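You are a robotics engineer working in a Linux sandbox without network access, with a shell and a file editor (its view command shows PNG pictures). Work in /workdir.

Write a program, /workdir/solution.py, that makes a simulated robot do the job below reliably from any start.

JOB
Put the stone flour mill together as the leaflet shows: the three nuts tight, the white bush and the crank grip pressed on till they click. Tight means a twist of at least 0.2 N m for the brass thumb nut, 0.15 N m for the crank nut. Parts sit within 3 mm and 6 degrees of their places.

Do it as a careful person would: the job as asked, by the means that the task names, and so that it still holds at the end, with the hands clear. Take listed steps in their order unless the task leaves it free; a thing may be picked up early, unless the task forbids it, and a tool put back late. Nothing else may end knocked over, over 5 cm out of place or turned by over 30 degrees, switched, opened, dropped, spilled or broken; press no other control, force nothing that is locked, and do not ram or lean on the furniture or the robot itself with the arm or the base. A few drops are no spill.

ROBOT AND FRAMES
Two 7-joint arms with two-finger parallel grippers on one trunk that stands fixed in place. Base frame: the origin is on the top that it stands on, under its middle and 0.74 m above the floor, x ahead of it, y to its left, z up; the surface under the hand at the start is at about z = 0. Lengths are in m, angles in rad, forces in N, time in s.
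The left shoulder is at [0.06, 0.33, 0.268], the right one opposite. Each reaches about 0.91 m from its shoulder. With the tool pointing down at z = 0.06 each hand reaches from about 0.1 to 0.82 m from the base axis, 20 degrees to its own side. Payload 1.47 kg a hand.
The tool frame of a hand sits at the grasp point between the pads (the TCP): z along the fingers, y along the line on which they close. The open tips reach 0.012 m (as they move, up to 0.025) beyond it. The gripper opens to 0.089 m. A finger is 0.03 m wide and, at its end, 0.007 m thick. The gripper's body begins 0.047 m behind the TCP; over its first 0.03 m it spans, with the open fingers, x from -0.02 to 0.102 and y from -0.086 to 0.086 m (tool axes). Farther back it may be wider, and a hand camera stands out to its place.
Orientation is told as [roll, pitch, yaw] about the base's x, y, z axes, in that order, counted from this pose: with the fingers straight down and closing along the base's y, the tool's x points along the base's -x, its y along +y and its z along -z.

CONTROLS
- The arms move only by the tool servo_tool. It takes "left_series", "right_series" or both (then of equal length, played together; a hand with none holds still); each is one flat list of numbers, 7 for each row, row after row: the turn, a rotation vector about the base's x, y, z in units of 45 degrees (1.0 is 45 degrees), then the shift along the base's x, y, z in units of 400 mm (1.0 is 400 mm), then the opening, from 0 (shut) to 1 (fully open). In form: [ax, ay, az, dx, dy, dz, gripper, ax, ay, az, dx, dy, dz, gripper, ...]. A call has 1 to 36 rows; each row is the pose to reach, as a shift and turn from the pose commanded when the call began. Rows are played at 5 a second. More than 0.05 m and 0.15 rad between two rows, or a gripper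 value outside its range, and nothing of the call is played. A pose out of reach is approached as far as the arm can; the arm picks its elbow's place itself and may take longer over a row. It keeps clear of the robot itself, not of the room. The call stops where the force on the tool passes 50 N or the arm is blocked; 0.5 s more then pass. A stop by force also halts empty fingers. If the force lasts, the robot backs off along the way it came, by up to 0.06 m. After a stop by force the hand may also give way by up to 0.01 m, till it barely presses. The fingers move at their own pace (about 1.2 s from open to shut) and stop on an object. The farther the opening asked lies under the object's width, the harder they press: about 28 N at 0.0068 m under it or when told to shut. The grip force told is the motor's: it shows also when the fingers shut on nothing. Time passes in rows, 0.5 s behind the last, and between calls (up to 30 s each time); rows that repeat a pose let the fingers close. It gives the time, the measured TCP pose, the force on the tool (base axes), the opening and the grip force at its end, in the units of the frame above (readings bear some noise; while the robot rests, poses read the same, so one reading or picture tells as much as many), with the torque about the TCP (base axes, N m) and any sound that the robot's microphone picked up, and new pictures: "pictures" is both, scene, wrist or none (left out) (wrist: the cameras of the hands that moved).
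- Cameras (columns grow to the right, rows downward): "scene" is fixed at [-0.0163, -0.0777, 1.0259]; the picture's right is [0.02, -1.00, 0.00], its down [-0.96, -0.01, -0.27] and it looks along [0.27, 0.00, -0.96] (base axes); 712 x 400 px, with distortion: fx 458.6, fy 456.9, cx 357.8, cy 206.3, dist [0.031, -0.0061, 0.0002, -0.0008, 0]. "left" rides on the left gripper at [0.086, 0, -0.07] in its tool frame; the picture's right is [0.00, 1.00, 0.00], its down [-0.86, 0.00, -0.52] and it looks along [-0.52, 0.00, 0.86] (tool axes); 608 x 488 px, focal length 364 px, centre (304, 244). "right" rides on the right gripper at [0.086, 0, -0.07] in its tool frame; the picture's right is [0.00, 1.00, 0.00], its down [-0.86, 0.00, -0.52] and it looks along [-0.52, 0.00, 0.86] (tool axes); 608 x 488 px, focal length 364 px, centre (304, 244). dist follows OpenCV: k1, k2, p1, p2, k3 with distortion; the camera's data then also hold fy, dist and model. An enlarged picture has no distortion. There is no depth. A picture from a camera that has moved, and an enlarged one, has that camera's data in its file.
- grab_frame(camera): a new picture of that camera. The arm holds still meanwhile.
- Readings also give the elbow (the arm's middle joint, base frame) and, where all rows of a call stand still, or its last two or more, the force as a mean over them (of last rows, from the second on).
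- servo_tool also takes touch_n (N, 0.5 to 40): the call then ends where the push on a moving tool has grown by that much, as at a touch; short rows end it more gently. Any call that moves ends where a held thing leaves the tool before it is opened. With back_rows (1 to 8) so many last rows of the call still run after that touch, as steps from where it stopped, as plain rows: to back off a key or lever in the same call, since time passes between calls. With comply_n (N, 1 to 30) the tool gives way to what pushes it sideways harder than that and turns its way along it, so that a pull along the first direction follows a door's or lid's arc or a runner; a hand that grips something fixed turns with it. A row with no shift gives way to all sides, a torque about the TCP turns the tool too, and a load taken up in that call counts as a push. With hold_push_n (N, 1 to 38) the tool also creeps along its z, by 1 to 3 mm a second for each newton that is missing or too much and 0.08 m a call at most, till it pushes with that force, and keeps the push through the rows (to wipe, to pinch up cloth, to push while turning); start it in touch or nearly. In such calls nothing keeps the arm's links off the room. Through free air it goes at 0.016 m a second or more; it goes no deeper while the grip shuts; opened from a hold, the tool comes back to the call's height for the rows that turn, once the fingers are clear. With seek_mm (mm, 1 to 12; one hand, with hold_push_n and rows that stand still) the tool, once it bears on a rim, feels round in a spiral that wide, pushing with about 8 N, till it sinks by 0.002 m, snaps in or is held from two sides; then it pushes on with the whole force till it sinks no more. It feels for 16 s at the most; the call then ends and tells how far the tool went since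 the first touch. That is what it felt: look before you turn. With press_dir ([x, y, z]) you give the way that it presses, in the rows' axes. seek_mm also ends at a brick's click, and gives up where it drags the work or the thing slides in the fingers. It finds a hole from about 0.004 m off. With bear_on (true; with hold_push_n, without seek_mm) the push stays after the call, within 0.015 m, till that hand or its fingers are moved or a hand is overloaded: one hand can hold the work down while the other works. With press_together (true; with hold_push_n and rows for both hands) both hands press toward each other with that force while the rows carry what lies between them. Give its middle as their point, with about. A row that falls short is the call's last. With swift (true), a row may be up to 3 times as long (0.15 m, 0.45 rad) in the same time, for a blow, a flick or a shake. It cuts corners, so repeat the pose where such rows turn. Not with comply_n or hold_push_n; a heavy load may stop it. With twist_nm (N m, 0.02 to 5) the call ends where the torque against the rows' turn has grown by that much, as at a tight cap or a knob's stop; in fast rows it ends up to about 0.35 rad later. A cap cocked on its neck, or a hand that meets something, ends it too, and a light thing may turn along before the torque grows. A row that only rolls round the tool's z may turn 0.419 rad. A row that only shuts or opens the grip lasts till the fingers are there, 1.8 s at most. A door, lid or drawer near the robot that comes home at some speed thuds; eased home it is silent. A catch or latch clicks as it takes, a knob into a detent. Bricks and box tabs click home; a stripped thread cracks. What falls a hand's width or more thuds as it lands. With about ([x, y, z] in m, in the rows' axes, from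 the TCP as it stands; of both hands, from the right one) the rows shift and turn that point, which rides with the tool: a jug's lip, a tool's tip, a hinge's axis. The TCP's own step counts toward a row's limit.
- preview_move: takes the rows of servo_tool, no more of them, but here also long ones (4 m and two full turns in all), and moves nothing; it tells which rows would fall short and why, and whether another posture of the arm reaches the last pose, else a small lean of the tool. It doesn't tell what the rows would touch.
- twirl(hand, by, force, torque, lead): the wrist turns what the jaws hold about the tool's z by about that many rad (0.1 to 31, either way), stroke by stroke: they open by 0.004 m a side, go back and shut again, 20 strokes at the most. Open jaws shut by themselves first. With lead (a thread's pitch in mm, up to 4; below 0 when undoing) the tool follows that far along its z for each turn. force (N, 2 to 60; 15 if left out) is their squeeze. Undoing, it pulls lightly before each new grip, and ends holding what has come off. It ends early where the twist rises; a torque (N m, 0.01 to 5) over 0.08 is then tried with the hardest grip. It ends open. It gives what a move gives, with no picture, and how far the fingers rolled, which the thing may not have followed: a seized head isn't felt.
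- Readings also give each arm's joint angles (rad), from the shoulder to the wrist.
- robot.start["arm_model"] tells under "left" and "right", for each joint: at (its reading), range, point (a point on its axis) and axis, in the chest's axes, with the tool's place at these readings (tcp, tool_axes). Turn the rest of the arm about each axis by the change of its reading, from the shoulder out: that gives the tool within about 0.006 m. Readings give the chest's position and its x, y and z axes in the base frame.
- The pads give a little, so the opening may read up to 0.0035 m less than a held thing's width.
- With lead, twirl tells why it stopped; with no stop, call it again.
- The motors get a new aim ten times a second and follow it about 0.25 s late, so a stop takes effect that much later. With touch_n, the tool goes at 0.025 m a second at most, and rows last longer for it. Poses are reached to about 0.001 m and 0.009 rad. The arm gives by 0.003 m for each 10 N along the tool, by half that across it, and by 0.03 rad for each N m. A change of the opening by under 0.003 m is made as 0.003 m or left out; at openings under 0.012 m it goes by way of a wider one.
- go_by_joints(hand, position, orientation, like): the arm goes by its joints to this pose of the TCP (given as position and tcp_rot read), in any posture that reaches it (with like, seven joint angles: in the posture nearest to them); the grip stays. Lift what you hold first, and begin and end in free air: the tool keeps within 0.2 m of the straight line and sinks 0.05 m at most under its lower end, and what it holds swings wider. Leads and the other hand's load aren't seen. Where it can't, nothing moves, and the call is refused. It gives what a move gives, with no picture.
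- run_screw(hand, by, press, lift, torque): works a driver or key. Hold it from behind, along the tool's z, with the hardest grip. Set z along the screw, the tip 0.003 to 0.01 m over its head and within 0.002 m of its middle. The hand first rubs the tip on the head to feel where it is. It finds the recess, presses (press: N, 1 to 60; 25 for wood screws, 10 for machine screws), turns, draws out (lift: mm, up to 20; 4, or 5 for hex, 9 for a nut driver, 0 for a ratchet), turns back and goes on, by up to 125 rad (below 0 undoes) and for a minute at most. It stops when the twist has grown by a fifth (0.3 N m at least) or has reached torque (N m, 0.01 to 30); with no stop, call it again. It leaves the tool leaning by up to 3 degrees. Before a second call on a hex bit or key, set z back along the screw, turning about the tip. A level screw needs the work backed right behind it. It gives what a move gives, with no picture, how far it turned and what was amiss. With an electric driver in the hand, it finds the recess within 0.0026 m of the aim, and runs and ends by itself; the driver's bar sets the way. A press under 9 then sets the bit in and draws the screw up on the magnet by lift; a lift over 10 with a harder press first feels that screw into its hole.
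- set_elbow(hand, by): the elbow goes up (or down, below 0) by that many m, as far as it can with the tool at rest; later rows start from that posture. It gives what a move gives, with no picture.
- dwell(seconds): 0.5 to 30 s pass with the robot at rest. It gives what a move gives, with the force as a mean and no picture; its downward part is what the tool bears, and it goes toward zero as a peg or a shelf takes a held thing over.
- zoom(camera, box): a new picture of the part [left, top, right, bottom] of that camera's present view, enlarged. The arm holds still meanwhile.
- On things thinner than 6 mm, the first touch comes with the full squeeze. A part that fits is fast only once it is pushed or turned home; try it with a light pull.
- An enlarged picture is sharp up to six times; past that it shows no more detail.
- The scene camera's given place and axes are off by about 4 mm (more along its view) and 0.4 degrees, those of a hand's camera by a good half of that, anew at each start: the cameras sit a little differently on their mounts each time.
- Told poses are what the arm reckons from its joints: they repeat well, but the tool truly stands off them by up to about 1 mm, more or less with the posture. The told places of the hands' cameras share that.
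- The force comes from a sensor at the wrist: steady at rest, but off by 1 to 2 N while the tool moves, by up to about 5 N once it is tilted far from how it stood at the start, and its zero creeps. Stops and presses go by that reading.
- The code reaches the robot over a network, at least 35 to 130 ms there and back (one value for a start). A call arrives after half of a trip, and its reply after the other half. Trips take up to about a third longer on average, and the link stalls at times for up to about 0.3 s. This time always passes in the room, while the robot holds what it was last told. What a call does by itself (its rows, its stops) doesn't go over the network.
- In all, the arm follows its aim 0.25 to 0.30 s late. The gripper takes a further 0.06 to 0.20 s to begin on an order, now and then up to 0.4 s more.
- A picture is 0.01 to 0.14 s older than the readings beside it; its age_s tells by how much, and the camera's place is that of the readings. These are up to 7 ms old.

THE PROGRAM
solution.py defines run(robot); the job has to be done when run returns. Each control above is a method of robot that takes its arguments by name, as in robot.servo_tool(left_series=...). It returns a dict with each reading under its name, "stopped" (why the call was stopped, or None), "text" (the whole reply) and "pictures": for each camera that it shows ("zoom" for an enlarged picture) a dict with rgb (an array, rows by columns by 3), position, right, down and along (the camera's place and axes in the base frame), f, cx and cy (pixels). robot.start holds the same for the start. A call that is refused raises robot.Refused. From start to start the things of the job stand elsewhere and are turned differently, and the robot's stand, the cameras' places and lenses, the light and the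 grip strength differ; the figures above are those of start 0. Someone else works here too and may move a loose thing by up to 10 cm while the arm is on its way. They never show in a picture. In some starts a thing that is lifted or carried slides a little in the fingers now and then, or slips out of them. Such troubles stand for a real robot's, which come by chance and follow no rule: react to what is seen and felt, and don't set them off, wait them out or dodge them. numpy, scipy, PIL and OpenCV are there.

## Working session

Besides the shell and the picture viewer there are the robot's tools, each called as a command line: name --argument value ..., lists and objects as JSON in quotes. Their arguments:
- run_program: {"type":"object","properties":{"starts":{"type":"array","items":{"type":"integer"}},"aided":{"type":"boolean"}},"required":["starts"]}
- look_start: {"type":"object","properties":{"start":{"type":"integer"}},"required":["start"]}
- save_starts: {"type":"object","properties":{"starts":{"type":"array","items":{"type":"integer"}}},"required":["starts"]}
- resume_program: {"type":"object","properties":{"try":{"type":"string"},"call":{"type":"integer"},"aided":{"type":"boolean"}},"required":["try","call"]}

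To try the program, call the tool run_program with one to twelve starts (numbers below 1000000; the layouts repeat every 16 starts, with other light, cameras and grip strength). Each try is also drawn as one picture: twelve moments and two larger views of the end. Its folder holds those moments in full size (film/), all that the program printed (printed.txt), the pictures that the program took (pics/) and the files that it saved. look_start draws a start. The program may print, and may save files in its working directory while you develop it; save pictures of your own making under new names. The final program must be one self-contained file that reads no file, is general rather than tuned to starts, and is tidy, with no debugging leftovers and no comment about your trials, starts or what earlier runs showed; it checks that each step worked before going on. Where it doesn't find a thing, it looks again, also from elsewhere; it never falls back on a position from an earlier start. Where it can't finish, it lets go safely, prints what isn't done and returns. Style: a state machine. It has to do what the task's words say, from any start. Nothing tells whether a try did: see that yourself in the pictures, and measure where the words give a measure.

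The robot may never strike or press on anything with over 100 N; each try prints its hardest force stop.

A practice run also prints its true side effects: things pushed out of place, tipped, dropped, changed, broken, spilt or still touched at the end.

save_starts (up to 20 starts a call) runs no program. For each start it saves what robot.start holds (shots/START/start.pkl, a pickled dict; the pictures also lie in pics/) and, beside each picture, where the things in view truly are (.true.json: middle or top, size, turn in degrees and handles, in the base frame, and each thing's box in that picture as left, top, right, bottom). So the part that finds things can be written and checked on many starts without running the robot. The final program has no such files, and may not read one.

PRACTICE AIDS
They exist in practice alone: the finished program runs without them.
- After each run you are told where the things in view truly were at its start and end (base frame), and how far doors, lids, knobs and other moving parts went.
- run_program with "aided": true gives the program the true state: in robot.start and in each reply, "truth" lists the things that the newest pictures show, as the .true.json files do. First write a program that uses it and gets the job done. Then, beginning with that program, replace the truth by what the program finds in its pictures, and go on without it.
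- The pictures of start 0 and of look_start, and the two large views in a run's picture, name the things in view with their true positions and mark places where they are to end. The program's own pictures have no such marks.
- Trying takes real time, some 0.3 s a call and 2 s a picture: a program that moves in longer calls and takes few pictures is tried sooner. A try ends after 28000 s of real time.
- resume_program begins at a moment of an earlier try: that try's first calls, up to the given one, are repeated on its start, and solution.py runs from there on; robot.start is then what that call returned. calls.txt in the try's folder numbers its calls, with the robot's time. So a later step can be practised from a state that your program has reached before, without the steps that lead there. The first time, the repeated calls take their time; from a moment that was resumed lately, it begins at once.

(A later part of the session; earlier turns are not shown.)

```bash
cd /workdir/work; wc -l src/*.py; cat src/h_job.py
```

```text
   276 src/a_geometry.py
   208 src/b_vision.py
   196 src/c_parts.py
   290 src/d_arm.py
   294 src/e_room.py
   277 src/f_find.py
   408 src/g_plan.py
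   664 src/h_job.py
     4 src/z_run.py
  2617 total


# ---------------------------------------------------------------- the state machine

SEATED = 1.8 * MM
CAUGHT = {State.TIGHTEN: 1.5 * MM, State.SQUEEZE: 10 * MM}
GIVE = 0.15 * MM
CRANK_AND_GRIP = 46 * MM
PATIENCE = 12
STROKE = 4.8
ELBOW_OUT = 1.4
STATIONS = ((0.29, 0.66, 2), (0.30, 0.46, 3), (0.53, 0.48, 2), (0.56, 0.20, 2), (0.46, 0.05, 1), (0.30, 0.30, 1),
            (0.26, 0.14, 2), (0.20, 0.06, 1))
UNKNOWN_TABLE = [column(0.1, 0, 0.15, half=(0.15, 1)), column(0.55, 0, CLUTTER_TOP, half=(0.3, 1)),
                 column(0.78, 0, 1, half=(0.1, 1))]


def hover_over(tool, thing):
    return tool.raised(max(0.03, thing.top + 0.055 - tool.p[2]))


class Job:
    """Each state is a method that does its work and returns the next state."""

    def __init__(self, robot):
        self.robot = robot
        self.arms = [Arm(robot, side) for side in SIDES]
        self.room = Room(self.arms)
        self.planner = Planner(self.room)
        self.step = self.errand = self.sought = self.first_sight = None
        self.setbacks, self.rounds, self.jams = (collections.Counter() for _ in range(3))
        self.surveys = self.clicks_before = 0
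        self.finished = False

    def run(self, state=State.SURVEY):
        while state:
            try:
                state = getattr(self, state.name.lower())()
            except (Trouble, self.robot.Refused) as trouble:
                self.note_setback(f"could not {state.value}: {trouble}")
                state = {State.RECOVER: State.LEAVE, State.LEAVE: None}.get(state, State.RECOVER)

    def note_setback(self, text, weight=1):
        print(f"{self.step.kind.name if self.step else 'mill'}: {text}")
        self.setbacks[self.step] += weight

    @property
    def worn_out(self):
        return self.setbacks[self.step] + self.rounds[self.step] / 4 > PATIENCE

    @property
    def clicks(self):
        return sum(arm.clicks for arm in self.arms)

    # -- moving

    def travel(self, arm, goal):
        """Takes a hand and its load to a pose in free air."""
        if np.linalg.norm(goal.p - arm.aim.p) < 0.045 and goal.angle_to(arm.aim) < 0.3:
            there = arm.move(goal, 0.02)
        else:
            if abs(arm.joints[2]) > ELBOW_OUT:
                arm.move(arm.within_reach(Pose((*arm.aim.p[:2], 0.52), arm.aim.R)))
            points = hand_points(max(arm.width, arm.opening))
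            if arm.load:
                points = np.vstack([points, arm.in_hand(part_points(arm.load.kind))])
            route = Space(self.room, arm, (arm.load,), self.room.other(arm).aim).route(goal, points)
            there = route and self.follow(arm, *route, goal)
        if not there:
            if not arm.reply["stopped"]:
                self.room.denied.append((arm, goal))
            raise Trouble(f"the {arm.side} hand did not get there")

    @staticmethod
    def follow(arm, rise, swings, goal):
        def reach(pose):
            return np.linalg.norm(pose.p - arm.aim.p) < 2 * MM or arm.move(pose)

        return reach(rise) and all(itertools.starmap(arm.swing_to, swings)) and reach(goal)

    def park(self, arm):
        if apart(arm.tool.p, arm.parking.p) > 0.02:
            self.travel(arm, arm.parking)

    def take_over(self, arm):
        self.park(self.room.other(arm))
        self.planner.busy = arm

    def descend(self, arm, tool, opening):
        """Comes down to a pose with the jaws at an opening, ready to stop at a touch."""
        arm.opening, arm.retreat = opening, arm.aim
        legs = [(tool.raised(0.02), 0.02), (tool, 5 * MM)]
        arm.play([arm.aim] + path(arm.aim, legs), touch_n=8)
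        if np.linalg.norm(arm.tool.p - tool.p) > 2.5 * MM:
            if self.setbacks[self.step]:
                self.room.denied.append((arm, tool))
            raise Trouble("something is in the fingers' way")

    @staticmethod
    def let_go(arm, thing, opening):
        """Opens the jaws and rises to where the camera has the part in view."""
        arm.load, arm.retreat, arm.opening = None, None, opening
        arm.play([arm.aim] + path(arm.aim, [(arm.aim.raised(0.01), 0.01), (hover_over(arm.aim, thing), 0.025)]))

    # -- looking

    def measure(self, thing, guess, view, search):
        """Fits a part that rests on something to a close picture."""
        turns = np.radians(((-8, -4, 0, 4, 8) if search > 5 * MM else (-3, 0, 3)) if thing.period else (0,))
        freedom = Freedom((search, search, 0), (5 * MM, 5 * MM, 0, 0, 0, 0.1 if thing.period else 0),
                          [(0, 0, turn) for turn in turns])
        return fit_model(thing.kind.solids, guess, [view], freedom, self.room.bodies(thing))

    def sight(self, arm, thing, search, turns=(0.0,)):
        """Looks at a part, which may be turned by any of these angles; notes where it is,
        and tells whether it was there."""
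        if thing.kind is CRANK and thing.pose.p[2] > BASE.height:
            return self.sight_crank(arm, thing)
        view, fits = arm.close_view(thing.corners, search + 2 * MM), []
        guesses = [(turn, search, 0.96 if turn else 1.0) for turn in turns]
        for turn, reach, odds in guesses + [(0.0, 2 * MM, 1.04)] * (thing.kind is BASE):
            fit = self.measure(thing, thing.pose.spun(turn, thing.middle), view, reach)
            fits.append((fit.share * odds, fit))
        fit = max(fits, key=lambda pair: pair[0])[1]
        if not fit.seen:
            return False
        if thing.kind is BASE:
            self.room.move_mill(fit.pose)
        else:
            thing.pose = fit.pose
        return True

    def sight_crank(self, arm, crank):
        """Finds how the crank is turned on its shaft. Its end may hang a little till its nut is tight."""
        room = self.room
        hub = flat(*room.fitted(SHAFT).pose.p[:2], step_of(CRANK).at[2], crank.pose.yaw)
        droops = (0.0,) if any(thing.kind is CRANK_NUT and thing.fast for thing in room.mill) else (0.0, 0.05, 0.1)
        for span in (0.24, math.pi):
            yaws = np.arange(-span, span, 0.02)
            view = arm.close_view(np.vstack([hub.spun(yaw)(CRANK.corners) for yaw in yaws]))
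            turns = [turn_of(about_z(yaw) @ turned((0, droop, 0))) for yaw in yaws for droop in droops]
            spread = (2 * MM, 2 * MM, 0, *(0.003 + 0.2 * max(droops),) * 2, 0.1)
            freedom = Freedom((1.5 * MM, 1.5 * MM, 0), spread, turns, hub.R, np.zeros(3))
            fit = fit_model(CRANK.solids, hub, [view], freedom, room.bodies(crank))
            if fit.seen and fit.share > 0.45:
                level_pose = flat(*fit.pose.p, fit.pose.yaw)
                for grip in (thing for thing in room.mill if thing.kind is GRIP):
                    grip.pose = level_pose @ crank.pose.inverse @ grip.pose
                crank.pose = level_pose
                return True
        return False

    def sight_twice(self, arm, thing):
        """Finds the place and the height of a part under the hand by looking at it from two sides."""
        across, targets = [], []
        for side in sorted((-1, 1), key=lambda side: side * arm.sign * arm.joints[6]):
            arm.wind_to(side * TURN / 4)
            fit = self.measure(thing, thing.pose, arm.close_view(thing.corners, 8 * MM), 6 * MM)
            if not fit.seen:
                raise Trouble(f"the {thing.kind.name} is not where it was")
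            middle = fit.pose(thing.kind.middle)
            ray = unit(middle - arm.tool(arm.mount.p))
            across.append(np.eye(3) - np.outer(ray, ray))
            targets.append(across[-1] @ middle)
        thing.pose = thing.pose.shifted(np.linalg.solve(sum(across), sum(targets)) - thing.middle)

    def sight_peg(self, arm, kind, owner):
        """Sets a part's place right by a peg on it, looking past the held part on both sides."""
        peg, start, fits = Thing(kind, owner.pose), arm.aim, []
        for side in (-1, 1):
            arm.move(start.shifted(side * 0.035 * start.R[:, 1]), 0.02)
            fits.append(self.measure(peg, peg.pose, arm.close_view(peg.corners, 5.5 * MM), 3.5 * MM))
        places = [fit.pose.p for fit in fits if fit.seen and fit.share > 0.85 * max(each.share for each in fits)]
        if not places:
            raise Trouble(f"the {kind.name} is not where it was")
        owner.pose = Pose(np.mean(places, axis=0), owner.pose.R)

    def identify(self, arm, thing):
        """Finds from close by which way up a stray part lies, and tells whether it is that part at all."""
        view, kind, fits = arm.close_view(thing.corners, 0.02), thing.kind, []
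        for guise in (guise for guise in guises(kind, True) if guise.kind is kind):
            turns = [(0, 0, yaw) for yaw in np.arange(0, guise.period or 0.01, 2 * MM / extent(kind.solids)[1])]
            freedom = Freedom((10 * MM, 10 * MM, 0), (5 * MM, 5 * MM, 0, 0, 0, 0.1 * bool(guise.period)), turns)
            guess = guise.pose.shifted(thing.middle * (1, 1, 0))
            fits.append(fit_model(kind.solids, guess, [view], freedom, self.room.bodies(thing)))
        fit = max(fits, key=lambda fit: fit.evidence if fit.seen else -math.inf)
        thing.pose, thing.stray = fit.pose, False
        return fit.seen and fit.share > 0.43 and kind.unlike(Shot(view, arm.grey).colour_of(thing)) < 4.5

    @staticmethod
    def measure_load(arm, view, guess, search=0.0):
        """Fits the held part, free to have slid and swung between the pads; the pose is in the tool's frame."""
        kind = arm.load.kind
        turns = [(0, turn, 0) for turn in (np.linspace(-0.3, 0.3, 7) if search else (0,))]
        freedom = Freedom((search, 0, search), (3 * MM, 0.5 * MM, 3 * MM, 0.003, 0.1, 0.05 if kind.period else 0),
                          turns, arm.tool.R)
        fit = fit_model(kind.solids, arm.tool @ guess, [view], freedom)
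        return Fit(arm.tool.inverse @ fit.pose, fit.share, fit.count)

    def mind_load(self, arm):
        """Tells whether the held part can be made out, and notes it if it has slid since it was taken.
        A picture tells little along its line of sight, so a shift that way counts for less."""
        if not arm.laden:
            raise Trouble("it is no longer held")
        first, middle = self.first_sight, arm.load.kind.middle
        view = arm.close_view(arm.load.corners, 8 * MM)
        fit = self.measure_load(arm, view, first.pose)
        if fit.share < 0.85 * first.share:
            wide = self.measure_load(arm, view, first.pose, 8 * MM)
            fit = wide if wide.share > 1.15 * fit.share else fit
        if fit.share < 0.15:
            return False
        shift, ray = fit.pose(middle) - first.pose(middle), unit(first.pose(middle) - arm.mount.p)
        if np.linalg.norm(shift - 0.75 * (shift @ ray) * ray) > 0.8 * MM or fit.pose.angle_to(first.pose) > 0.05:
            arm.in_hand = fit.pose @ first.pose.inverse @ arm.in_hand
            arm.load.pose, self.first_sight = arm.tool @ arm.in_hand, fit
        return True

    def lookout(self, arm, above, mate):
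        """The pose next to this one from which the held part hides least of its mate."""
        space, choices = Space(self.room, arm), []
        for back, side in itertools.product((0, 0.015, 0.03, 0.045), (0, -0.025, 0.025)):
            tool = above.shifted(above.R @ (-back, side, 0))
            bodies = [(arm.load.kind.solids, tool @ arm.in_hand), *self.room.bodies(mate)]
            if space.comfort(tool) > 0 or back == side == 0:
                count = len(contour(mate.kind.solids, mate.pose, arm.view_of(arm.lens, tool), 3 * MM, bodies)[0])
                choices.append(((count + 20) * (1 - 5 * math.hypot(back, side)), tool))
        return max(choices, key=lambda choice: choice[0])[1]

    def goal(self, mate):
        """The errand's goal on the mill as that has last been seen."""
        seat, period = self.room.seat(self.step, mate), self.step.period
        turn = wrap(self.errand.goal.yaw - seat.yaw)
        return seat.spun(turn - wrap(turn, period) if period else turn)

    def photograph(self, arm):
        """Shots from all over one side of the table, from other places each time."""
        self.take_over(arm)
        back, aside = 0.02 * (self.surveys % 3), 0.04 * (self.surveys % 2)
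        stations = [hand_pose((x - back * (x > 0.4), arm.sign * (y + aside), 0.33 + 0.1 * bool(arm.load)),
                              arm.sign * quarters * TURN / 4, 0.35) for x, y, quarters in STATIONS]
        pictures = []
        for station in stations if apart(arm.aim.p, arm.parking.p) < 0.1 else stations[::-1]:
            if Space(self.room, arm).ease(station, hand_points(OPEN), 0.0) > 0:
                self.travel(arm, station)
                if not arm.load and arm.opening < OPEN:
                    arm.set_opening(OPEN)
                pictures.append((arm.picture(), arm.tool, np.vstack([each.spine for each in self.arms])))
        return arm.shots(pictures)

    # -- the states

    def survey(self):
        room, sought = self.room, self.sought
        room.clutter = UNKNOWN_TABLE
        order = sorted(self.arms, key=lambda arm: arm is not self.planner.busy)
        albums = [self.photograph(arm) for arm in order]
        shots, held = albums[0] + albums[1], [arm.load for arm in self.arms]
        for thing in room.loose:
            if thing is sought or (thing not in held and sum(shot.sees_through(thing) for shot in shots) > 1):
                room.things.remove(thing)
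        if sought and sought.kind is BASE:
            self.find_mill(shots)
        found = find_parts(room.missing, room.things, room, shots, 1.0, self.surveys > 0)
        if not self.surveys:
            for arm, album, tilt in zip(order, albums, camera_tilts(albums, found)):
                arm.mount = arm.mount @ tilt
                for shot in album:
                    shot.view.pose = shot.view.pose @ tilt
        room.add(found, shots)
        for least in (0.7, 0.45)[:1 + (self.surveys > 0)]:
            room.add(find_parts(room.missing, room.things, room, shots, least, self.surveys > 0), shots)
        map_room(room, shots)
        self.sought, self.surveys = None, self.surveys + 1
        if room.missing:
            self.note_setback("not found: " + ", ".join(kind.name for kind in room.missing), 3)
            return State.LEAVE if self.worn_out else State.SURVEY
        return State.ALIGN if any(held) else State.CHOOSE

    def find_mill(self, shots):
        room = self.room
        for base in find_parts([BASE], room.loose, room, shots, 0.7):
            room.move_mill(lettered_way(base, shots))

    def search(self):
        self.note_setback(f"the {self.sought.kind.name} is not where it was")
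        self.room.doubts.append(Thing(self.sought.kind, self.sought.pose))
        return State.RECOVER if self.worn_out else State.SURVEY
< truncated lines 299-364 >
...te.SEARCH

    def shove(self):
        arm, thing, before = self.errand.arm, self.errand.thing, self.errand.arm.tool.p
        arm.move(self.errand.goal @ self.errand.grasp, 4 * MM, touch_n=6)
        thing.pose, thing.stray = thing.pose.shifted((arm.tool.p - before) * (1, 1, 0)), True
        self.let_go(arm, thing, PUSHER.opening)
        return State.CHOOSE

    def drag(self):
        arm, base, before = self.errand.arm, self.room.base, self.errand.arm.tool.p
        arm.haul(self.errand.goal.p - base.pose.p)
        base.pose = base.pose.shifted((arm.tool.p - before) * (1, 1, 0))
        self.let_go(arm, base, self.errand.hold.opening)
        if self.sight(arm, base, 8 * MM, (0.0, -0.33, 0.33)):
            return State.CHOOSE
        self.sought = base
        return State.SEARCH

    def align(self):
        room, step, arm = self.room, self.step, self.errand.arm
        goal = self.goal(step.over)
        above = goal.raised(self.over_mill - goal.p[2]) @ arm.in_hand.inverse
        self.travel(arm, self.lookout(arm, above, room.fitted(step.over)))
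        if not self.mind_load(arm) or (arm.in_hand @ self.errand.grasp).lean > 0.25:
            raise Trouble("it sits askew in the fingers")
        if not self.sight_mates(arm):
            self.sought = room.base
            return State.SEARCH
        if step.peg:
            self.sight_peg(arm, step.peg, room.fitted(step.over))
        return State.SLIDE if step.kind is DRAWER else State.INSERT

    def sight_mates(self, arm):
        """Looks at the base and at what the step's part goes on, and tells whether the base was there."""
        if not self.sight(arm, self.room.base, 8 * MM):
            return False
        for mate in dict.fromkeys((self.step.onto, self.step.over)):
            if mate not in (BASE, RUNNER) and self.step.peg is not TIP:
                self.sight(arm, self.room.fitted(mate), 4 * MM)
        return True

    @property
    def over_mill(self):
        """The height at which the held part passes over all of the mill."""
        return max(thing.top for thing in self.room.mill) + 0.012

    def insert(self):
        step, arm = self.step, self.errand.arm
        start, end = self.goal(step.over), self.goal(step.onto)
        rest, past, tries = end.p[2], -0.5 * MM if step.kind is GRIP else 4 * MM, self.jams[step]
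        nudge = 0.3 * MM * min(tries, 3) * about_z(2.4 * tries)[:, 0] * step.delicate

        def tool(pose, height):
            return pose.raised(height - pose.p[2]).shifted(nudge) @ arm.in_hand.inverse

        def short():
            return (arm.load.pose.p[2] - rest) * arm.laden

        def go_on():
            """Gives way to what pushes from the side and goes on down, for as long as that gets further."""
            before = math.inf
            while SEATED < short() < before - MM:
                before, eased = short(), arm.aim.shifted(GIVE * (arm.force - free) * (1, 1, 0))
                arm.play([eased.raised(MM)] + line(eased, eased.raised(-before - past), 1.5 * MM), touch_n=step.push)

        free, self.clicks_before = arm.force, self.clicks
        legs = [(tool(start, self.over_mill), 0.02), (tool(start, step.entry + 3 * MM), 5 * MM)]
        if step.entry > rest + 0.01:
            legs += [(tool(start, step.entry - 4 * MM), MM), (tool(end, rest + 5 * MM), 3 * MM)]
        arm.play(path(arm.aim, [*legs, (tool(end, rest - past), MM)]), touch_n=step.push)
        held = arm.in_hand
        if short() > SEATED:
            go_on()
            if short() > SEATED and not step.delicate:
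                arm.play([arm.aim] * 3, hold_push_n=9, seek_mm=3)
                go_on()
            if arm.laden:
                self.mind_load(arm)
        reached = arm.load.pose
        down = short() <= SEATED or reached.p[2] < step.entry - CAUGHT.get(step.fasten, math.inf)
        if not arm.laden or (down and apart(reached.p, end.p) < 3 * MM and reached.lean < 0.15):
            return State.CHECK
        self.jams[step] += 1
        self.note_setback(f"it stuck {np.linalg.norm(reached.p - end.p) / MM:.0f} mm from its seat")
        arm.move(arm.aim.raised(self.over_mill - reached.p[2]), 0.01)
        return State.ALIGN if self.jams[step] % 3 and arm.in_hand is held else State.RECOVER

    def slide(self):
        arm, drawer, end = self.errand.arm, self.errand.thing, self.goal(BASE)
        start = drawn_out(end, DRAWER_RUN + 0.008).raised(0.008)
        self.travel(arm, start @ arm.in_hand.inverse)
        self.mind_load(arm)
        marks = ((DRAWER_RUN, 5 * MM), (DRAWER_RUN - 0.016, MM), (0.0, 3 * MM))
        legs = [(drawn_out(end, out).raised(0.6 * MM) @ arm.in_hand.inverse, step) for out, step in marks]
        arm.play(path(arm.aim, legs), touch_n=self.step.push)
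        short = (end.p - drawer.pose.p) @ end.R[:, 1]
        if short > 3 * MM:
            self.note_setback(f"it stuck {short / MM:.0f} mm before its place")
            arm.move(arm.aim.shifted((start.p - drawer.pose.p) * (1, 1, 0)), 0.01)
            return State.ALIGN if self.setbacks[self.step] % 3 else State.RECOVER
        drawer.pose, drawer.step = sagging(end), self.step
        self.let_go(arm, drawer, self.errand.hold.opening)
        return State.CHOOSE

    def shut(self):
        step, drawer = self.step, self.room.done(self.step)
        ease, arm, grasp = self.planner.at_knob(drawer)
        if ease <= 0:
            raise Trouble("no hand gets at its knob")
        self.take_over(arm)
        arm.set_opening(DRAWER_KNOB.opening)
        self.travel(arm, hover_over(drawer.pose @ grasp, drawer))
        if not self.sight(arm, drawer, 6 * MM):
            raise Trouble("it is not where it was")
        self.descend(arm, drawer.pose @ grasp, DRAWER_KNOB.opening)
        arm.shut_on(DRAWER_KNOB.width)
        home = drawn_out(self.room.seat(step), -step.proud)
        marks = (((home.p - drawer.pose.p) @ home.R[:, 1], MM), (4 * MM, 3 * MM), (-4 * MM, MM))
        legs = [(drawn_out(home, out).raised(0.7 * MM) @ grasp, length) for out, length in marks]
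        arm.play(path(arm.aim, legs), touch_n=step.push)
        drawer.pose = drawn_out(home, max((home.p - (arm.tool @ grasp.inverse).p) @ home.R[:, 1], 0))
        self.let_go(arm, drawer, DRAWER_KNOB.opening)
        felt = drawer.pose
        if not self.sight(arm, self.room.base, 4 * MM):
            raise Trouble("the base is not where it was")
        self.sight(arm, drawer, 4 * MM)
        gaps_left = [apart(pose.p, self.room.base.pose(step.at)) for pose in (felt, drawer.pose)]
        if min(gaps_left) > 1.5 * MM or max(gaps_left) > 5 * MM:
            raise Trouble(f"it stands {max(gaps_left) / MM:.0f} mm off its place")
        drawer.fast = True
        print("drawer: shut")
        return State.CHOOSE

    def check(self):
        step, arm, thing = self.step, self.errand.arm, self.errand.thing

        def sits():
            seat = self.room.seat(step).p
            return apart(thing.pose.p, seat) < 3 * MM and (step.fasten or thing.pose.p[2] < seat[2] + 2.5 * MM)

        thing.pose, slipped = self.goal(step.onto), not arm.laden
        self.let_go(arm, thing, self.errand.hold.opening)
        if slipped or not (self.sight(arm, thing, 5 * MM) and sits()):
            arm.move(arm.aim.raised(max(self.over_mill + 0.03 - arm.aim.p[2], 0.0)))
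            self.sight_mates(arm)
            thing.pose, self.sought = self.goal(step.onto), thing
            self.sight_twice(arm, thing)
            if thing.pose.p[2] < step.at[2] - 2.5 * MM:
                return State.SEARCH
            self.sought = None
        if sits():
            thing.step = step
            print(f"{step.kind.name}: in place")
        else:
            self.note_setback("it does not sit in its place")
        return State.CHOOSE

    def come_over(self, arm, thing, tool):
        """Takes a hand over a round part on the mill, and returns its working pose as set right by close looks."""
        before = thing.pose.p
        self.travel(arm, hover_over(tool, thing))
        if not self.sight(arm, self.room.base, 8 * MM):
            raise Trouble("the mill is not where it was")
        self.sight_twice(arm, thing)
        return tool.shifted(thing.pose.p - before)

    def look_at_crank(self):
        """Takes a hand over the crank's nut and looks at the mill; returns that arm and its pose at the nut."""
        room, hold = self.room, CRANK_NUT.holds[0]
        nut, own = room.fitted(CRANK_NUT), [thing for thing in room.mill if thing.kind in (CRANK, GRIP, CRANK_NUT)]
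        _, arm, tool = self.planner.over(nut.pose(hold.spot), hold, own)
        self.take_over(arm)
        self.travel(arm, hover_over(tool, max(own, key=lambda thing: thing.top)))
        if not (self.sight(arm, room.base, 8 * MM) and self.sight_crank(arm, room.fitted(CRANK))):
            arm.wind_to(math.pi / 2 * (-1) ** round(self.setbacks[self.step]))
            if not (self.sight(arm, room.base, 8 * MM) and self.sight_crank(arm, room.fitted(CRANK))):
                raise Trouble("the crank can't be made out")
        return arm, grasp_pose(nut.pose(hold.spot), hold, tool.yaw)

    def clamp_crank(self, width, nut):
        """Closes a level hand over and under the crank's end; returns that arm and the other hand's pose."""
        self.look_at_crank()
        crank = self.room.fitted(CRANK)
        own = [thing for thing in self.room.mill if thing.kind in (CRANK, GRIP, CRANK_NUT)]
        ease, arm, tool, partner = self.planner.clamp(crank.pose, width, *own, nut=nut)
        if ease <= 0:
            raise Trouble("no hand gets at the crank")
        self.take_over(arm)
        arm.set_opening(width + CLAMP_SLACK)
        self.travel(arm, tool.advanced(-STAND_OFF))
        arm.retreat = arm.aim
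        if not arm.move(tool, 5 * MM, touch_n=8):
            raise Trouble("something is in the fingers' way")
        arm.shut_on(width)
        return arm, partner

    @staticmethod
    def run_down(arm, nut):
        """Spins a nut down in long strokes, slowly on its last turn, till it resists."""
        fall = THREAD * STROKE / TURN
        for _ in range(12):
            nut.pose, arm.opening = nut.pose.raised(-fall), nut.kind.holds[0].width + 8 * MM
            arm.wind_to(-STROKE / 2)
            arm.opening = 0.0
            arm.play([arm.aim, arm.aim.raised(-fall)])
            if not arm.roll(STROKE, 0.4 if nut.pose.p[2] > nut.step.at[2] + THREAD else 0.18, twist_nm=0.12):
                break
        arm.opening = nut.kind.holds[0].width + 8 * MM
        arm.wind_to(0.0)

    def tighten(self):
        step, nut, holder = self.step, self.room.done(self.step), None
        hold = nut.kind.holds[0]
        if nut.kind is CRANK_NUT:
            holder, tool = self.clamp_crank(CRANK.height, True)
            arm = self.room.other(holder)
            tool = grasp_pose(nut.pose(hold.spot), hold, tool.yaw)
        else:
            _, arm, tool = self.planner.over(nut.pose(hold.spot), hold, (nut,))
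            self.take_over(arm)
        tool = self.come_over(arm, nut, tool)
        self.descend(arm, Pose(tool.p, arm.aim.R), hold.opening)
        self.run_down(arm, nut)
        tight = any(arm.twirl(2, step.twist + 0.1) for _ in range(4))
        nut.pose = nut.pose.raised(step.at[2] - nut.pose.p[2])
        self.let_go(arm, nut, hold.opening)
        if holder:
            holder.back_off()
        self.sight_twice(arm, nut)
        if not tight or nut.pose.p[2] > step.at[2] + step.proud / 2:
            raise Trouble("it did not come down tight")
        nut.fast = True
        print(f"{nut.kind.name}: tight")
        return State.CHOOSE

    def press(self):
        bush, astride = self.room.done(self.step), Hold(18, 0)
        _, arm, tool = self.planner.over(bush.pose((0, 0, BUSH.height)), astride, self.room.mill)
        self.take_over(arm)
        tool = Pose(self.come_over(arm, bush, tool).p, arm.aim.R)
        self.descend(arm, tool.raised(5 * MM), astride.width)
        arm.move(tool.raised(-4 * MM), MM, touch_n=2)
        arm.lean(30)
        arm.back_off()
        bush.fast = self.clicks > self.clicks_before
        if not bush.fast:
            raise Trouble("it did not click")
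        bush.pose = bush.pose.raised(self.step.at[2] - bush.pose.p[2])
        print("bush: clicked home")
        return State.CHOOSE

    def squeeze(self):
        grip = self.room.done(self.step)
        if self.clicks == self.clicks_before:
            self.clamp_crank(CRANK_AND_GRIP, False)[0].back_off()
        grip.fast = self.clicks > self.clicks_before
        if not grip.fast:
            raise Trouble("it did not click")
        grip.pose = grip.pose.raised(self.step.at[2] - grip.pose.p[2])
        print("crank grip: clicked home")
        return State.CHOOSE

    def finish(self):
        room, (arm, tool) = self.room, self.look_at_crank()
        nut, crank, hold = room.fitted(CRANK_NUT), room.fitted(CRANK), CRANK_NUT.holds[0]
        turn = wrap(crank.pose.yaw - room.base.pose.yaw)
        if abs(turn) < math.radians(1.5):
            self.finished = True
            return State.LEAVE
        tool = self.come_over(arm, nut, tool)
        arm.wind_to(-turn / 2)
        self.descend(arm, Pose(tool.p, arm.aim.R), hold.opening)
        arm.shut_on(hold.width)
        start, past = arm.tool.yaw, math.copysign(0.1, turn) if abs(turn) > 0.2 else 0.0
        angles = [*np.linspace(0, turn + past, 3 + int(abs(turn) / 0.1)), turn]
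        arm.play([arm.aim.spun(-angle) for angle in angles], twist_nm=0.1)
        for thing in (crank, room.fitted(GRIP)):
            thing.pose = thing.pose.spun(wrap(arm.tool.yaw - start), nut.pose.p)
        self.let_go(arm, nut, hold.opening)
        self.setbacks[None] += 3
        return State.CHOOSE

    def recover(self):
        reply = self.robot.dwell(seconds=0.5)
        for arm in self.arms:
            arm.note(reply)
            arm.arrived(arm.aim)
        for arm in sorted(self.arms, key=lambda arm: arm.tool.R[2, 2]):
            if arm.laden:
                pick = Errand(arm.load, arm, self.errand.hold, arm.in_hand.inverse, self.errand.rest, 1.0, 0.0)
                self.errand = self.planner.put_away([pick], self.planner.spaces((arm.load,)))
                if not self.errand:
                    raise Trouble("there is no free spot")
                return State.SET_DOWN
            if arm.load:
                self.sought, arm.load = arm.load, None
            if arm.retreat:
                arm.back_off()
        return State.SEARCH if self.sought and not self.worn_out else State.CHOOSE

    def leave(self):
        for arm in self.arms:
            self.park(arm)
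        for step in LEAFLET:
            thing = self.room.done(step)
            if not thing:
                print(f"not done: the {step.kind.name} is not fitted")
            elif step.fasten and not thing.fast:
                print(f"not done: the {step.kind.name} is not made fast")
        return None
```

```bash
cd /workdir/work; sed -n 296,368p src/h_job.py; cat src/g_plan.py
```

```text
            if self.worn_out:
                return State.LEAVE
            if thing:
                return self.step.fasten
            self.errand = self.planner.errand_for(self.step)
            if not self.errand:
                self.note_setback("found no way to bring it", 3)
                return State.SURVEY
            return State.LOCATE
        self.step = None
        return State.LEAVE if self.worn_out else State.FINISH

    def locate(self):
        errand = self.errand
        arm, thing, before = errand.arm, errand.thing, errand.thing.pose
        self.take_over(arm)
        if arm.opening > errand.hold.opening + 5 * MM:
            arm.set_opening(errand.hold.opening)
        self.travel(arm, hover_over(thing.pose @ errand.grasp, thing))
        alike = {SIXTH: (-SIXTH / 3, SIXTH / 3), TURN: () if thing.kind is BASE else (math.pi,)}.get(thing.period, ())
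        if (thing.stray and not self.identify(arm, thing)) or not self.sight(arm, thing, 12 * MM, (0.0, *alike)):
            self.sought = thing
            return State.SEARCH
        moved = apart(before(thing.kind.middle), thing.middle) > 5 * MM or before.angle_to(thing.pose) > 0.1
        return State.CHOOSE if moved else State.GRASP

    def grasp(self):
        errand = self.errand
        arm, thing, hold = errand.arm, errand.thing, errand.hold
        self.descend(arm, thing.pose @ errand.grasp, hold.opening)
        if hold is PUSHER:
            return State.SHOVE
        self.sought = thing
        arm.shut_on(hold.width)
        self.sought = None
        if thing.kind is BASE:
            return State.DRAG
        view = arm.close_view(thing.corners, 8 * MM)
        fit = self.measure(thing, thing.pose, view, 2 * MM)
        arm.load, arm.in_hand = thing, arm.tool.inverse @ (fit.pose if fit.seen else thing.pose)
        self.first_sight = self.measure_load(arm, view, arm.in_hand)
        if not arm.move(arm.aim.raised(0.035), 0.012):
            raise Trouble("it did not come along")
        arm.retreat = None
        return State.ALIGN if errand.step else State.SET_DOWN

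    def set_down(self):
        errand = self.errand
        arm, thing, goal = errand.arm, errand.thing, errand.goal
        self.travel(arm, goal.raised(0.03) @ arm.in_hand.inverse)
        legs = [(goal.raised(0.01), 5 * MM)] * self.mind_load(arm) + [(goal.raised(-0.006), 1.2 * MM)]
        arm.play(path(arm.aim, [(pose @ arm.in_hand.inverse, step) for pose, step in legs]), touch_n=5)
        thing.pose = goal
        self.let_go(arm, thing, errand.hold.opening)
        thing.pose, thing.stray = settled(thing.kind, goal), self.setbacks[self.step] > 0
        if self.sight(arm, thing, 6 * MM + apart(thing.pose.p, goal.p) / 3) or self.worn_out:
            return State.CHOOSE
        self.sought = thing
        return State.SEARCH

    def shove(self):
        arm, thing, before = self.errand.arm, self.errand.thing, self.errand.arm.tool.p
        arm.move(self.errand.goal @ self.errand.grasp, 4 * MM, touch_n=6)
        thing.pose, thing.stray = thing.pose.shifted((arm.tool.p - before) * (1, 1, 0)), True
        self.let_go(arm, thing, PUSHER.opening)
        return State.CHOOSE

    def drag(self):
        arm, base, before = self.errand.arm, self.room.base, self.errand.arm.tool.p
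        arm.haul(self.errand.goal.p - base.pose.p)
        base.pose = base.pose.shifted((arm.tool.p - before) * (1, 1, 0))
        self.let_go(arm, base, self.errand.hold.opening)
        if self.sight(arm, base, 8 * MM, (0.0, -0.33, 0.33)):


# ---------------------------------------------------------------- planning

DRAWER_RUN = 0.042
HAUL = 0.05
STAND_OFF = 0.06
CLAMP_SLACK = 0.028
PITCHES = (0, 0.2, -0.2, 0.4, -0.4, 0.6, -0.6)
PUSHER = Hold(0, 1.5, slack=0)


@dataclass
class Errand:
    """One trip with one part. The grasp is the tool's pose in the part's frame; the rest is how the part
    will lie when it is put on the table."""
    thing: Thing
    arm: Arm
    hold: Hold
    grasp: Pose
    rest: Pose
    ease: float
    merit: float
    goal: Pose = None
    step: Step = None

    def to(self, goal, ease, step=None):
        wind = [self.arm.posture(pose @ self.grasp)[0][6] for pose in (self.thing.pose, goal)] if ease > 0 else (0, 0)
        return Errand(self.thing, self.arm, self.hold, self.grasp, self.rest, min(self.ease, ease),
                      self.merit + 0.3 * ease - 0.02 * abs(wind[1] - wind[0]), goal, step)

    @property
    def rank(self):
        return self.ease > 0, self.ease + self.merit

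    def attitude(self):
        return attitude(settled(self.thing.kind, self.rest))

    def bulk(self):
        return np.vstack([hand_points(self.hold.opening), self.grasp.inverse(part_points(self.thing.kind))])


def best(errands):
    return max(errands, key=lambda errand: errand.rank, default=None)


def feasible(errand):
    return errand is not None and errand.ease > 0


def grasp_pose(spot, hold, heading, pitch=0.0):
    """The tool with its tips at a spot; when it is pitched, with their lower corner there."""
    corner = np.sign(pitch) * np.array([10 * MM, 0.0, -0.5 * MM])
    return hand_pose(spot, heading, pitch) @ Pose(corner - (0.0, 0.0, tip_length(hold.width)))


def resting(kind, R):
    """A part in this attitude on the table, with its middle over the origin."""
    return Pose((*-(R @ kind.middle)[:2], -(part_points(kind) @ R[2]).min()), R)


def settled(kind, pose):
    """Where a part comes to lie that is let go in this pose: it tips over its lowest edge toward upright."""
    fall = pose.lean - max(lean for lean in np.abs(kind.leans) if lean < pose.lean + 0.1)
    if fall < 0.1:
        return pose
    edge = min(pose(part_points(kind)), key=lambda point: point[2])
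    R = turned(fall * unit(cross(pose.R[:, 2], UP)))
    return resting(kind, R @ pose.R).shifted((edge + R @ (pose(kind.middle) - edge)) * (1, 1, 0))


def attitude(pose):
    """0 for a part that stands upright, 1 for one on its side, 2 for one upside down."""
    return int(np.searchsorted((0.4, 2.3), pose.lean))


def side_holds(kind, hold):
    """For a part on its side: holds, their places along its axis, and their headings against it."""
    yield hold, max(hold.spot[2], 0.65 * kind.height), 0.0
    if kind in (SHAFT, PILLAR):
        yield from ((hold, share * kind.height, 0.0) for share in (0.15, 0.3, 0.45, 0.85))
    if kind not in (SHAFT, HOPPER, SPRING):
        yield Hold(kind.height / MM, 0), kind.height / 2, math.pi / 2


def grasps(thing, any_way):
    """The ways to take a part: the hold, the grasp, how awkward it is, and how the part will then be put down."""
    kind, pose, hold = thing.kind, thing.pose, thing.kind.holds[0]
    upright, as_it_lies = resting(kind, np.eye(3)), resting(kind, pose.R)
    if attitude(pose) == 0:
        for number, hold in enumerate(kind.holds if any_way else [hold]):
            for heading, pitch in itertools.product(hold.headings, PITCHES if any_way else (0,)):
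                yield hold, grasp_pose(hold.spot, hold, heading, pitch), abs(pitch) + 0.2 * number, upright
    elif any_way and attitude(pose) == 1:
        x, y, z = pose((*hold.spot[:2], max(hold.spot[2], 0.65 * kind.height)))
        spot, heading = (x, y, max(z - 10 * MM, MM)), math.atan2(pose.R[1, 2], pose.R[0, 2])
        for turn, pitch in ((0, 0.9), (0, 1.05), (math.pi, -0.6), (0, 0.5), (math.pi, -0.3)):
            if pose.lean - abs(pitch) < 1.0:
                yield hold, pose.inverse @ grasp_pose(spot, hold, heading + turn, pitch), 0.0, upright
        for other, at, side in side_holds(kind, hold):
            x, y, z = pose((0, 0, at))
            for turn, pitch in itertools.product((side, side + math.pi), PITCHES):
                tool = grasp_pose((x, y, max(z - 10 * MM, MM)), other, heading + turn, pitch)
                yield other, pose.inverse @ tool, abs(pitch) + 5 * abs(at - kind.middle[2]), as_it_lies
    elif any_way:
        spot, lean = (*pose((*hold.spot[:2], kind.middle[2]))[:2], MM), math.pi / 2 if math.pi / 2 in kind.leans else 1.36
        for heading, pitch in itertools.product(hold.headings, (1.05, *PITCHES)):
            tool = grasp_pose(spot, hold, pose.yaw + heading, pitch)
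            yield hold, pose.inverse @ tool, abs(pitch), as_it_lies
            if pitch in (1.05, -0.6):
                axis = -np.sign(pitch) * tool.R[:, 1]
                turn = angle_about(axis, pose.R[:, 2], UP) % TURN - lean
                yield hold, pose.inverse @ tool, 0.0, resting(kind, turned(turn * axis) @ pose.R)


def tight_grasps(thing):
    """The same for a part that is hemmed in: with the jaws barely open, and with the edge of the pads."""
    for (hold, grasp, awkward, rest), edge in itertools.product(grasps(thing, True), (0, -8 * MM, 8 * MM)):
        tool = thing.pose @ grasp
        tool = tool.shifted(edge * cross(UP, tool.R[:, 1]))
        yield Hold(hold.width / MM, 0, slack=7), thing.pose.inverse @ tool, awkward + 30 * abs(edge), rest


def pushes(thing, way):
    """The tool's poses with the fingers close behind a part that is to be pushed this way."""
    outline, across = thing.outline, cross(UP, way)
    for pitch, side, turn in itertools.product(PITCHES, (0, -8 * MM, 8 * MM), np.arange(8) * TURN / 8):
        spot = thing.middle * (1, 1, 0) + side * across + PUSHER.spot
        tool = grasp_pose(spot, PUSHER, math.atan2(way[1], way[0]) + turn, pitch)
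        low = tool(hand_points(PUSHER.opening))
        low = low[low[:, 2] < thing.top + 3 * MM]
        ahead = outline[np.abs((outline - spot) @ across) < np.abs((low - spot) @ across).max() + 3 * MM]
        yield tool.shifted(((ahead @ way).min() - (low @ way).max() - 3 * MM) * way)


def spins(pose, period):
    return [pose.spun(angle) for angle in np.arange(0, TURN - 0.01, period or TURN / 24)]


def sagging(seat):
    """A drawer that has been started into its opening and hangs there."""
    return seat @ Pose((0, 0, -2.6 * MM), turned((0.06, 0, 0)))


def track(start, goal):
    """The outlines of the base as it is dragged to a goal, and may turn on the way."""
    rim = along(level(BASE.solids[0].loops[0], 0), 0.01)[0]
    return np.vstack([pose.spun(slew * min(7 * apart(pose.p, start.p), 0.3))(rim)
                      for pose in line(start, goal, 0.012) for slew in (-1, 0, 1)])


class Planner:
    """Chooses hands, grasps and places so that every move is within reach and clear."""

    def __init__(self, room):
        self.room = room
        self.site = None
        self.busy = None

    def spaces(self, without):
        return {arm: Space(self.room, arm, without) for arm in self.room.arms}

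    def picks(self, thing, spaces, any_way, tight=False):
        picks = []
        for hold, grasp, awkward, rest in tight_grasps(thing) if tight else grasps(thing, any_way):
            tool, points = thing.pose @ grasp, hand_points(hold.opening)
            body = points[points[:, 2] < -0.035]
            if any_way and min(clearance(tool(body), thing.columns), (rest @ grasp)(body)[:, 2].min() - 3 * MM) < 2 * MM:
                continue
            for arm, space in spaces.items():
                ease = space.ease(tool, points)
                merit = 0.3 * ease - awkward + 0.15 * (arm is self.busy)
                picks.append(Errand(thing, arm, hold, grasp, rest, ease, merit))
        return sorted(picks, key=lambda pick: pick.rank, reverse=True)

    @staticmethod
    def placing(space, pick, goal, step):
        """The ease of putting a part at its goal."""
        if step is None:
            return space.ease(goal @ pick.grasp, pick.bulk)
        points = hand_points(pick.hold.opening)
        if step.kind is DRAWER:
            return min(space.ease(drawn_out(goal, 0.012) @ pick.grasp, points),
                       space.ease(drawn_out(goal, DRAWER_RUN + 0.008) @ pick.grasp, pick.bulk))
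        return space.ease(goal.raised(0.01) @ pick.grasp, points, max(step.entry - step.at[2], 0.03) + 0.01)

    def direct(self, thing, goals, step, without=()):
        """The best single trip of a part to one of the goals."""
        spaces, known, errands = self.spaces((thing, *without)), {}, []
        picks = [pick for pick in self.picks(thing, spaces, step is None) if pick.ease > 0]
        for arm in self.room.arms:
            for pick, goal in itertools.product([pick for pick in picks if pick.arm is arm][:12], goals):
                tool = goal @ pick.grasp
                key = (arm, *np.round([*tool.p, *tool.R[:, 0]], 3))
                if key not in known:
                    known[key] = self.placing(spaces[arm], pick, goal, step)
                errands.append(pick.to(goal, known[key], step))
        return best(errands)

    def blocker(self, errand):
        """The loose part that is most in the way of an errand."""
        points = [(errand.thing.pose @ errand.grasp)(hand_points(errand.hold.opening))]
        if errand.goal:
            runs = (0.0, DRAWER_RUN + 0.008) if errand.step and errand.step.kind is DRAWER else (0.0,)
            points += [(drawn_out(errand.goal, run) @ errand.grasp)(errand.bulk) for run in runs]
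        return min((thing for thing in self.room.movable if thing is not errand.thing),
                   key=lambda thing: min(clearance(some, thing.columns, 0.2) for some in points))

    def free_spots(self, thing):
        """Spots with room for a part and the fingers, off the base's and the drawer's way; nearest first."""
        site, floor = self.site or self.room.base.pose, self.room.floor
        front = 0.05 if self.room.done(step_of(DRAWER)) else 0.15
        columns = [*self.room.around(thing),
                   column(*site((0, -front / 2, 0))[:2], 1, half=(0.085, 0.055 + front / 2), yaw=site.yaw),
                   *(column(*pose.p[:2], 1, 0.09) for pose in line(self.room.base.pose, site, 0.02) if self.site)]
        spare = gaps(floor, columns)[0].min(axis=1) - apart(thing.kind.low, thing.kind.high) / 2.5
        cost = sum(np.linalg.norm(floor - place * (1, 1, 0), axis=1) for place in (thing.middle, site.p))
        spots = []
        for i in np.argsort(cost - 4 * np.minimum(spare, 0.04)):
            if spare[i] > 0.016 and all(apart(floor[i], spot) > 0.035 for spot in spots):
                spots.append(floor[i])
        return spots

    def put_away(self, picks, spaces, suits=lambda errand: True):
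        """A trip to the nearest free spot that suits, with one of these grasps."""
        thing, narrow = picks[0].thing, []
        spots = self.free_spots(thing)
        for spot in spots[:60] + spots[60::3]:
            errands = []
            for pick, turn in itertools.product(picks, np.arange(12) * TURN / 12):
                goal = flat(*spot, turn) @ pick.rest
                errands.append(pick.to(goal, self.placing(spaces[pick.arm], pick, goal, None)))
            errands.sort(key=lambda errand: errand.rank, reverse=True)
            for errand in filter(feasible, errands[:12 if Thing(thing.kind, picks[0].rest).period else 1]):
                if errand.ease < min(0.5, picks[-1].ease):
                    narrow.append(errand)
                elif suits(errand):
                    return errand
        return next(filter(suits, sorted(narrow, key=lambda errand: -errand.ease)[:20]), None)

    def aside(self, thing, suits=lambda errand: True, waiting=(), tight=False):
        """Moves a part to a free spot, as near upright as it can be; if it is hemmed in, its neighbour goes first,
        or else it is pushed out."""
        spaces = self.spaces((thing,))
        picks = [pick for pick in self.picks(thing, spaces, True, tight) if pick.ease > 0]
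        for way_up in range(3):
            few = [pick for arm in spaces
                   for pick in [pick for pick in picks if pick.arm is arm and pick.attitude == way_up][:2]]
            few.sort(key=lambda pick: -pick.ease)
            errand = few and (self.put_away(few, spaces, suits)
                              or way_up < attitude(thing.pose) and self.put_away(few, spaces))
            if errand:
                return errand
        if picks or thing in waiting:
            return None
        if tight:
            return self.shove(thing)
        pick = best(self.picks(thing, self.spaces((thing, *self.room.movable)), True))
        return (feasible(pick) and self.aside(self.blocker(pick), waiting=(*waiting, thing))
                or self.aside(thing, suits, waiting, True))

    def shove(self, thing):
        """A push that gets a part away from what stands next to it."""
        spaces, points = self.spaces((thing,)), hand_points(PUSHER.opening)
        outline, around, moves = thing.outline, self.room.around(thing), []
        now, runs = clearance(outline, around), np.arange(0.01, 0.125, 0.01)
        for way in (about_z(bearing)[:, 0] for bearing in np.arange(36) * TURN / 36):
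            rooms = np.array([clearance(outline + run * way, around) for run in runs])
            gains = (rooms - now - 0.1 * runs) * np.cumprod(rooms > min(now, 3 * MM) - 1.5 * MM) * (runs > 0.025)
            if gains.max() > 0 and thing in self.room.movable:
                moves.append((gains.max(), runs[gains.argmax()] * way))
        for _, shift in sorted(moves, key=lambda move: -move[0]):
            for tool in pushes(thing, unit(shift)):
                stops = [tool.shifted(share * shift) for share in (0, 1, 0.67, 0.33)]
                if all(clearance(stop(points), around, 4 * MM) > 3 * MM for stop in stops):
                    for arm, space in spaces.items():
                        if all(space.ease(stop, points) > 0 for stop in stops):
                            return Errand(thing, arm, PUSHER, thing.pose.inverse @ tool, thing.pose, 1.0, 0.0,
                                          thing.pose.shifted(shift))
        return None

    def toward(self, thing, goals, step):
        """The next trip that gets a part nearer to one of the goals."""
        errand = self.direct(thing, goals, step)
        if feasible(errand):
            return errand
        errand = self.direct(thing, goals, step, self.room.movable)

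        def suits(trip):
            moved = Thing(thing.kind, settled(thing.kind, trip.goal))
            if trip.attitude:
                picks = self.picks(moved, self.spaces((thing,)), True)
                return any(pick.attitude < trip.attitude and pick.ease > 0.5 for pick in picks)
            then = self.direct(moved, goals, step, (thing, *self.room.movable))
            return feasible(then) and then.ease > 0.2

        return feasible(errand) and self.aside(self.blocker(errand)) or self.aside(thing, suits)

    def tow(self):
        """A drag of the base toward its site; what lies in its way goes first."""
        base, spaces = self.room.base, self.spaces(self.room.mill)
        way = self.site.p - base.pose.p
        goal = base.pose.shifted(unit(way) * min(np.linalg.norm(way), HAUL))
        for thing in self.room.movable:
            if clearance(track(base.pose, goal), thing.columns) < 6 * MM:
                return self.aside(thing)
        picks = [pick for pick in self.picks(base, spaces, True) if pick.ease > 0]
        for pick in picks:
            pick.merit += 0.5 * abs((goal @ pick.grasp).R[:, 1] @ unit(way))
        errand = best(pick.to(goal, spaces[pick.arm].ease(goal @ pick.grasp, hand_points(pick.hold.opening)))
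                      for pick in picks)
        return errand if feasible(errand) else None

    def errand_for(self, step):
        room, base = self.room, self.room.base.pose
        if not room.done(LEAFLET[0]) and not self.workable(base, 0.4 if self.site else 0.1):
            self.site = self.site and Pose(self.site.p, base.R)
            if not (self.site and self.workable(self.site, 0.5)):
                self.site = self.better_site()
            return self.site and self.tow()
        self.site = None
        lane = [column(*base((0, -0.11, 0))[:2], 1, half=(0.052, 0.065), yaw=base.yaw)]
        for thing in room.movable if step.kind is DRAWER else ():
            if clearance(thing.pose(part_points(thing.kind)), lane) < 0 and thing.kind is not DRAWER:
                return self.aside(thing)
        goals = spins(room.seat(step), step.period)
        if step.kind is CRANK:
            eases = [self.clamp(goal, CRANK.height, room.fitted(SHAFT))[0] for goal in goals]
            goals = [goal for goal, ease in zip(goals, eases) if ease >= min(0.8, max(eases))]
        things = sorted((thing for thing in room.loose if thing.kind is step.kind),
                        key=lambda thing: apart(thing.pose.p, goals[0].p))
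        return next(filter(None, (self.toward(thing, goals, step) for thing in things)), None)

    def over(self, spot, hold, without, arms=None, other_tool=None):
        """The ease, arm and pose with which a hand best works at a spot from above, free to turn."""
        choices = []
        for arm in arms or self.room.arms:
            space = Space(self.room, arm, without, other_tool)
            tool = arm.wound(grasp_pose(spot, hold, 0.0), 0.0)
            choices.append((space.ease(tool, swept_points(hold.opening)), arm, tool))
        return max(choices, key=lambda choice: choice[0] * (1.1 if choice[1] is self.busy else 1.0))

    def at_knob(self, drawer):
        """The ease, arm and grasp with which a hand best takes the drawer's knob and pushes it home."""
        points, choices = hand_points(DRAWER_KNOB.opening), []
        home = drawn_out(self.room.seat(step_of(DRAWER)), 8 * MM - step_of(DRAWER).proud)
        for (arm, space), heading in itertools.product(self.spaces((drawer,)).items(), DRAWER_KNOB.headings):
            grasp = grasp_pose(DRAWER_KNOB.spot, DRAWER_KNOB, heading)
            choices.append((min(space.ease(pose.raised(5 * MM) @ grasp, points) for pose in (drawer.pose, home)), arm, grasp))
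        return max(choices, key=lambda choice: choice[0] * (1.1 if choice[1] is self.busy else 1.0))

    def clamp(self, crank, width, *without, nut=True):
        """The ease, arm and pose with which a level hand best closes over the crank's end and leaves room
        for the other hand at the nut; and that hand's pose."""
        centre, points, choices = crank((*PIN.middle[:2], width / 2)), hand_points(width + CLAMP_SLACK), []
        for arm in self.room.arms:
            space = Space(self.room, arm, without)
            for slant, side in itertools.product(np.radians(range(-90, 91, 15)), (UP, -UP)):
                way = -about_z(crank.yaw + slant)[:, 0]
                tool = Pose(centre, np.column_stack([cross(side, way), side, way])).advanced(0.011 - tip_length(width))
                ease = min(space.ease(tool, points, 0.0), space.ease(tool.advanced(-STAND_OFF), points))
                choices.append((ease - 0.05 * abs(slant), arm, tool, None))
        choices.sort(key=lambda choice: -choice[0])
        if nut:
            hold, few = CRANK_NUT.holds[0], choices[:4]
            spot = np.append(crank.p[:2], step_of(CRANK_NUT).at[2]) + hold.spot
            partners = [self.over(spot, hold, without, [self.room.other(arm)], tool) for _, arm, tool, _ in few]
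            choices = [(min(choice[0], ease), *choice[1:3], tool) for choice, (ease, _, tool) in zip(few, partners)]
        return max(choices, key=lambda choice: choice[0])

    def workable(self, site, least):
        """Whether the steps that need the most room have this much ease, with the base at a site
        and loose parts gone."""
        trial = Room(self.room.arms)
        trial.clutter = self.room.fixed
        trial.things = [Thing(BASE, site), *(thing for thing in self.room.loose if thing not in self.room.movable)]
        planner = Planner(trial)
        spaces = planner.spaces(())

        def eases(step):
            thing, hold = Thing(step.kind, trial.seat(step, BASE)), step.kind.holds[0]
            if step.kind is NUT:
                return [planner.over(thing.pose(hold.spot), hold, ())[0]]
            if step.kind is DRAWER and planner.at_knob(Thing(DRAWER, sagging(thing.pose)))[0] <= least:
                return []
            if step.kind is CRANK:
                return (planner.clamp(goal, CRANK.height)[0] for goal in spins(thing.pose, SIXTH))
            return (self.placing(space, Errand(thing, arm, hold, grasp, Pose(), 1, 0), thing.pose, step)
                    for arm, space in spaces.items() for _, grasp, _, _ in grasps(thing, False))

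        return all(any(ease > least for ease in eases(step))
                   for step in LEAFLET if step.kind in (DRAWER, BRIDGE, NUT, CRANK))

    def better_site(self):
        """A workable site for the base, as near as may be to where it stands, with few parts in the way."""
        room, base, sites = self.room, self.room.base.pose, []
        fixed = [*room.fixed, *map(foot_of, room.arms)]
        room_now = min(clearance(track(base, base), fixed) - 2 * MM, 0.01)
        for far, bearing in itertools.product((0.03, 0.05, 0.075, 0.1, 0.14, 0.19, 0.25), np.arange(16) * TURN / 16):
            site = base.shifted(far * about_z(bearing)[:, 0])
            outlines = track(base, site)
            if site.p[0] > 0.15 and clearance(outlines, fixed) > room_now:
                in_way = sum(clearance(outlines, thing.columns) < 6 * MM for thing in room.loose)
                sites.append((0.3 * in_way + 10 * far, site))
        sites.sort(key=lambda pair: pair[0])
        return next((site for _, site in sites if self.workable(site, 0.7)), None)
```

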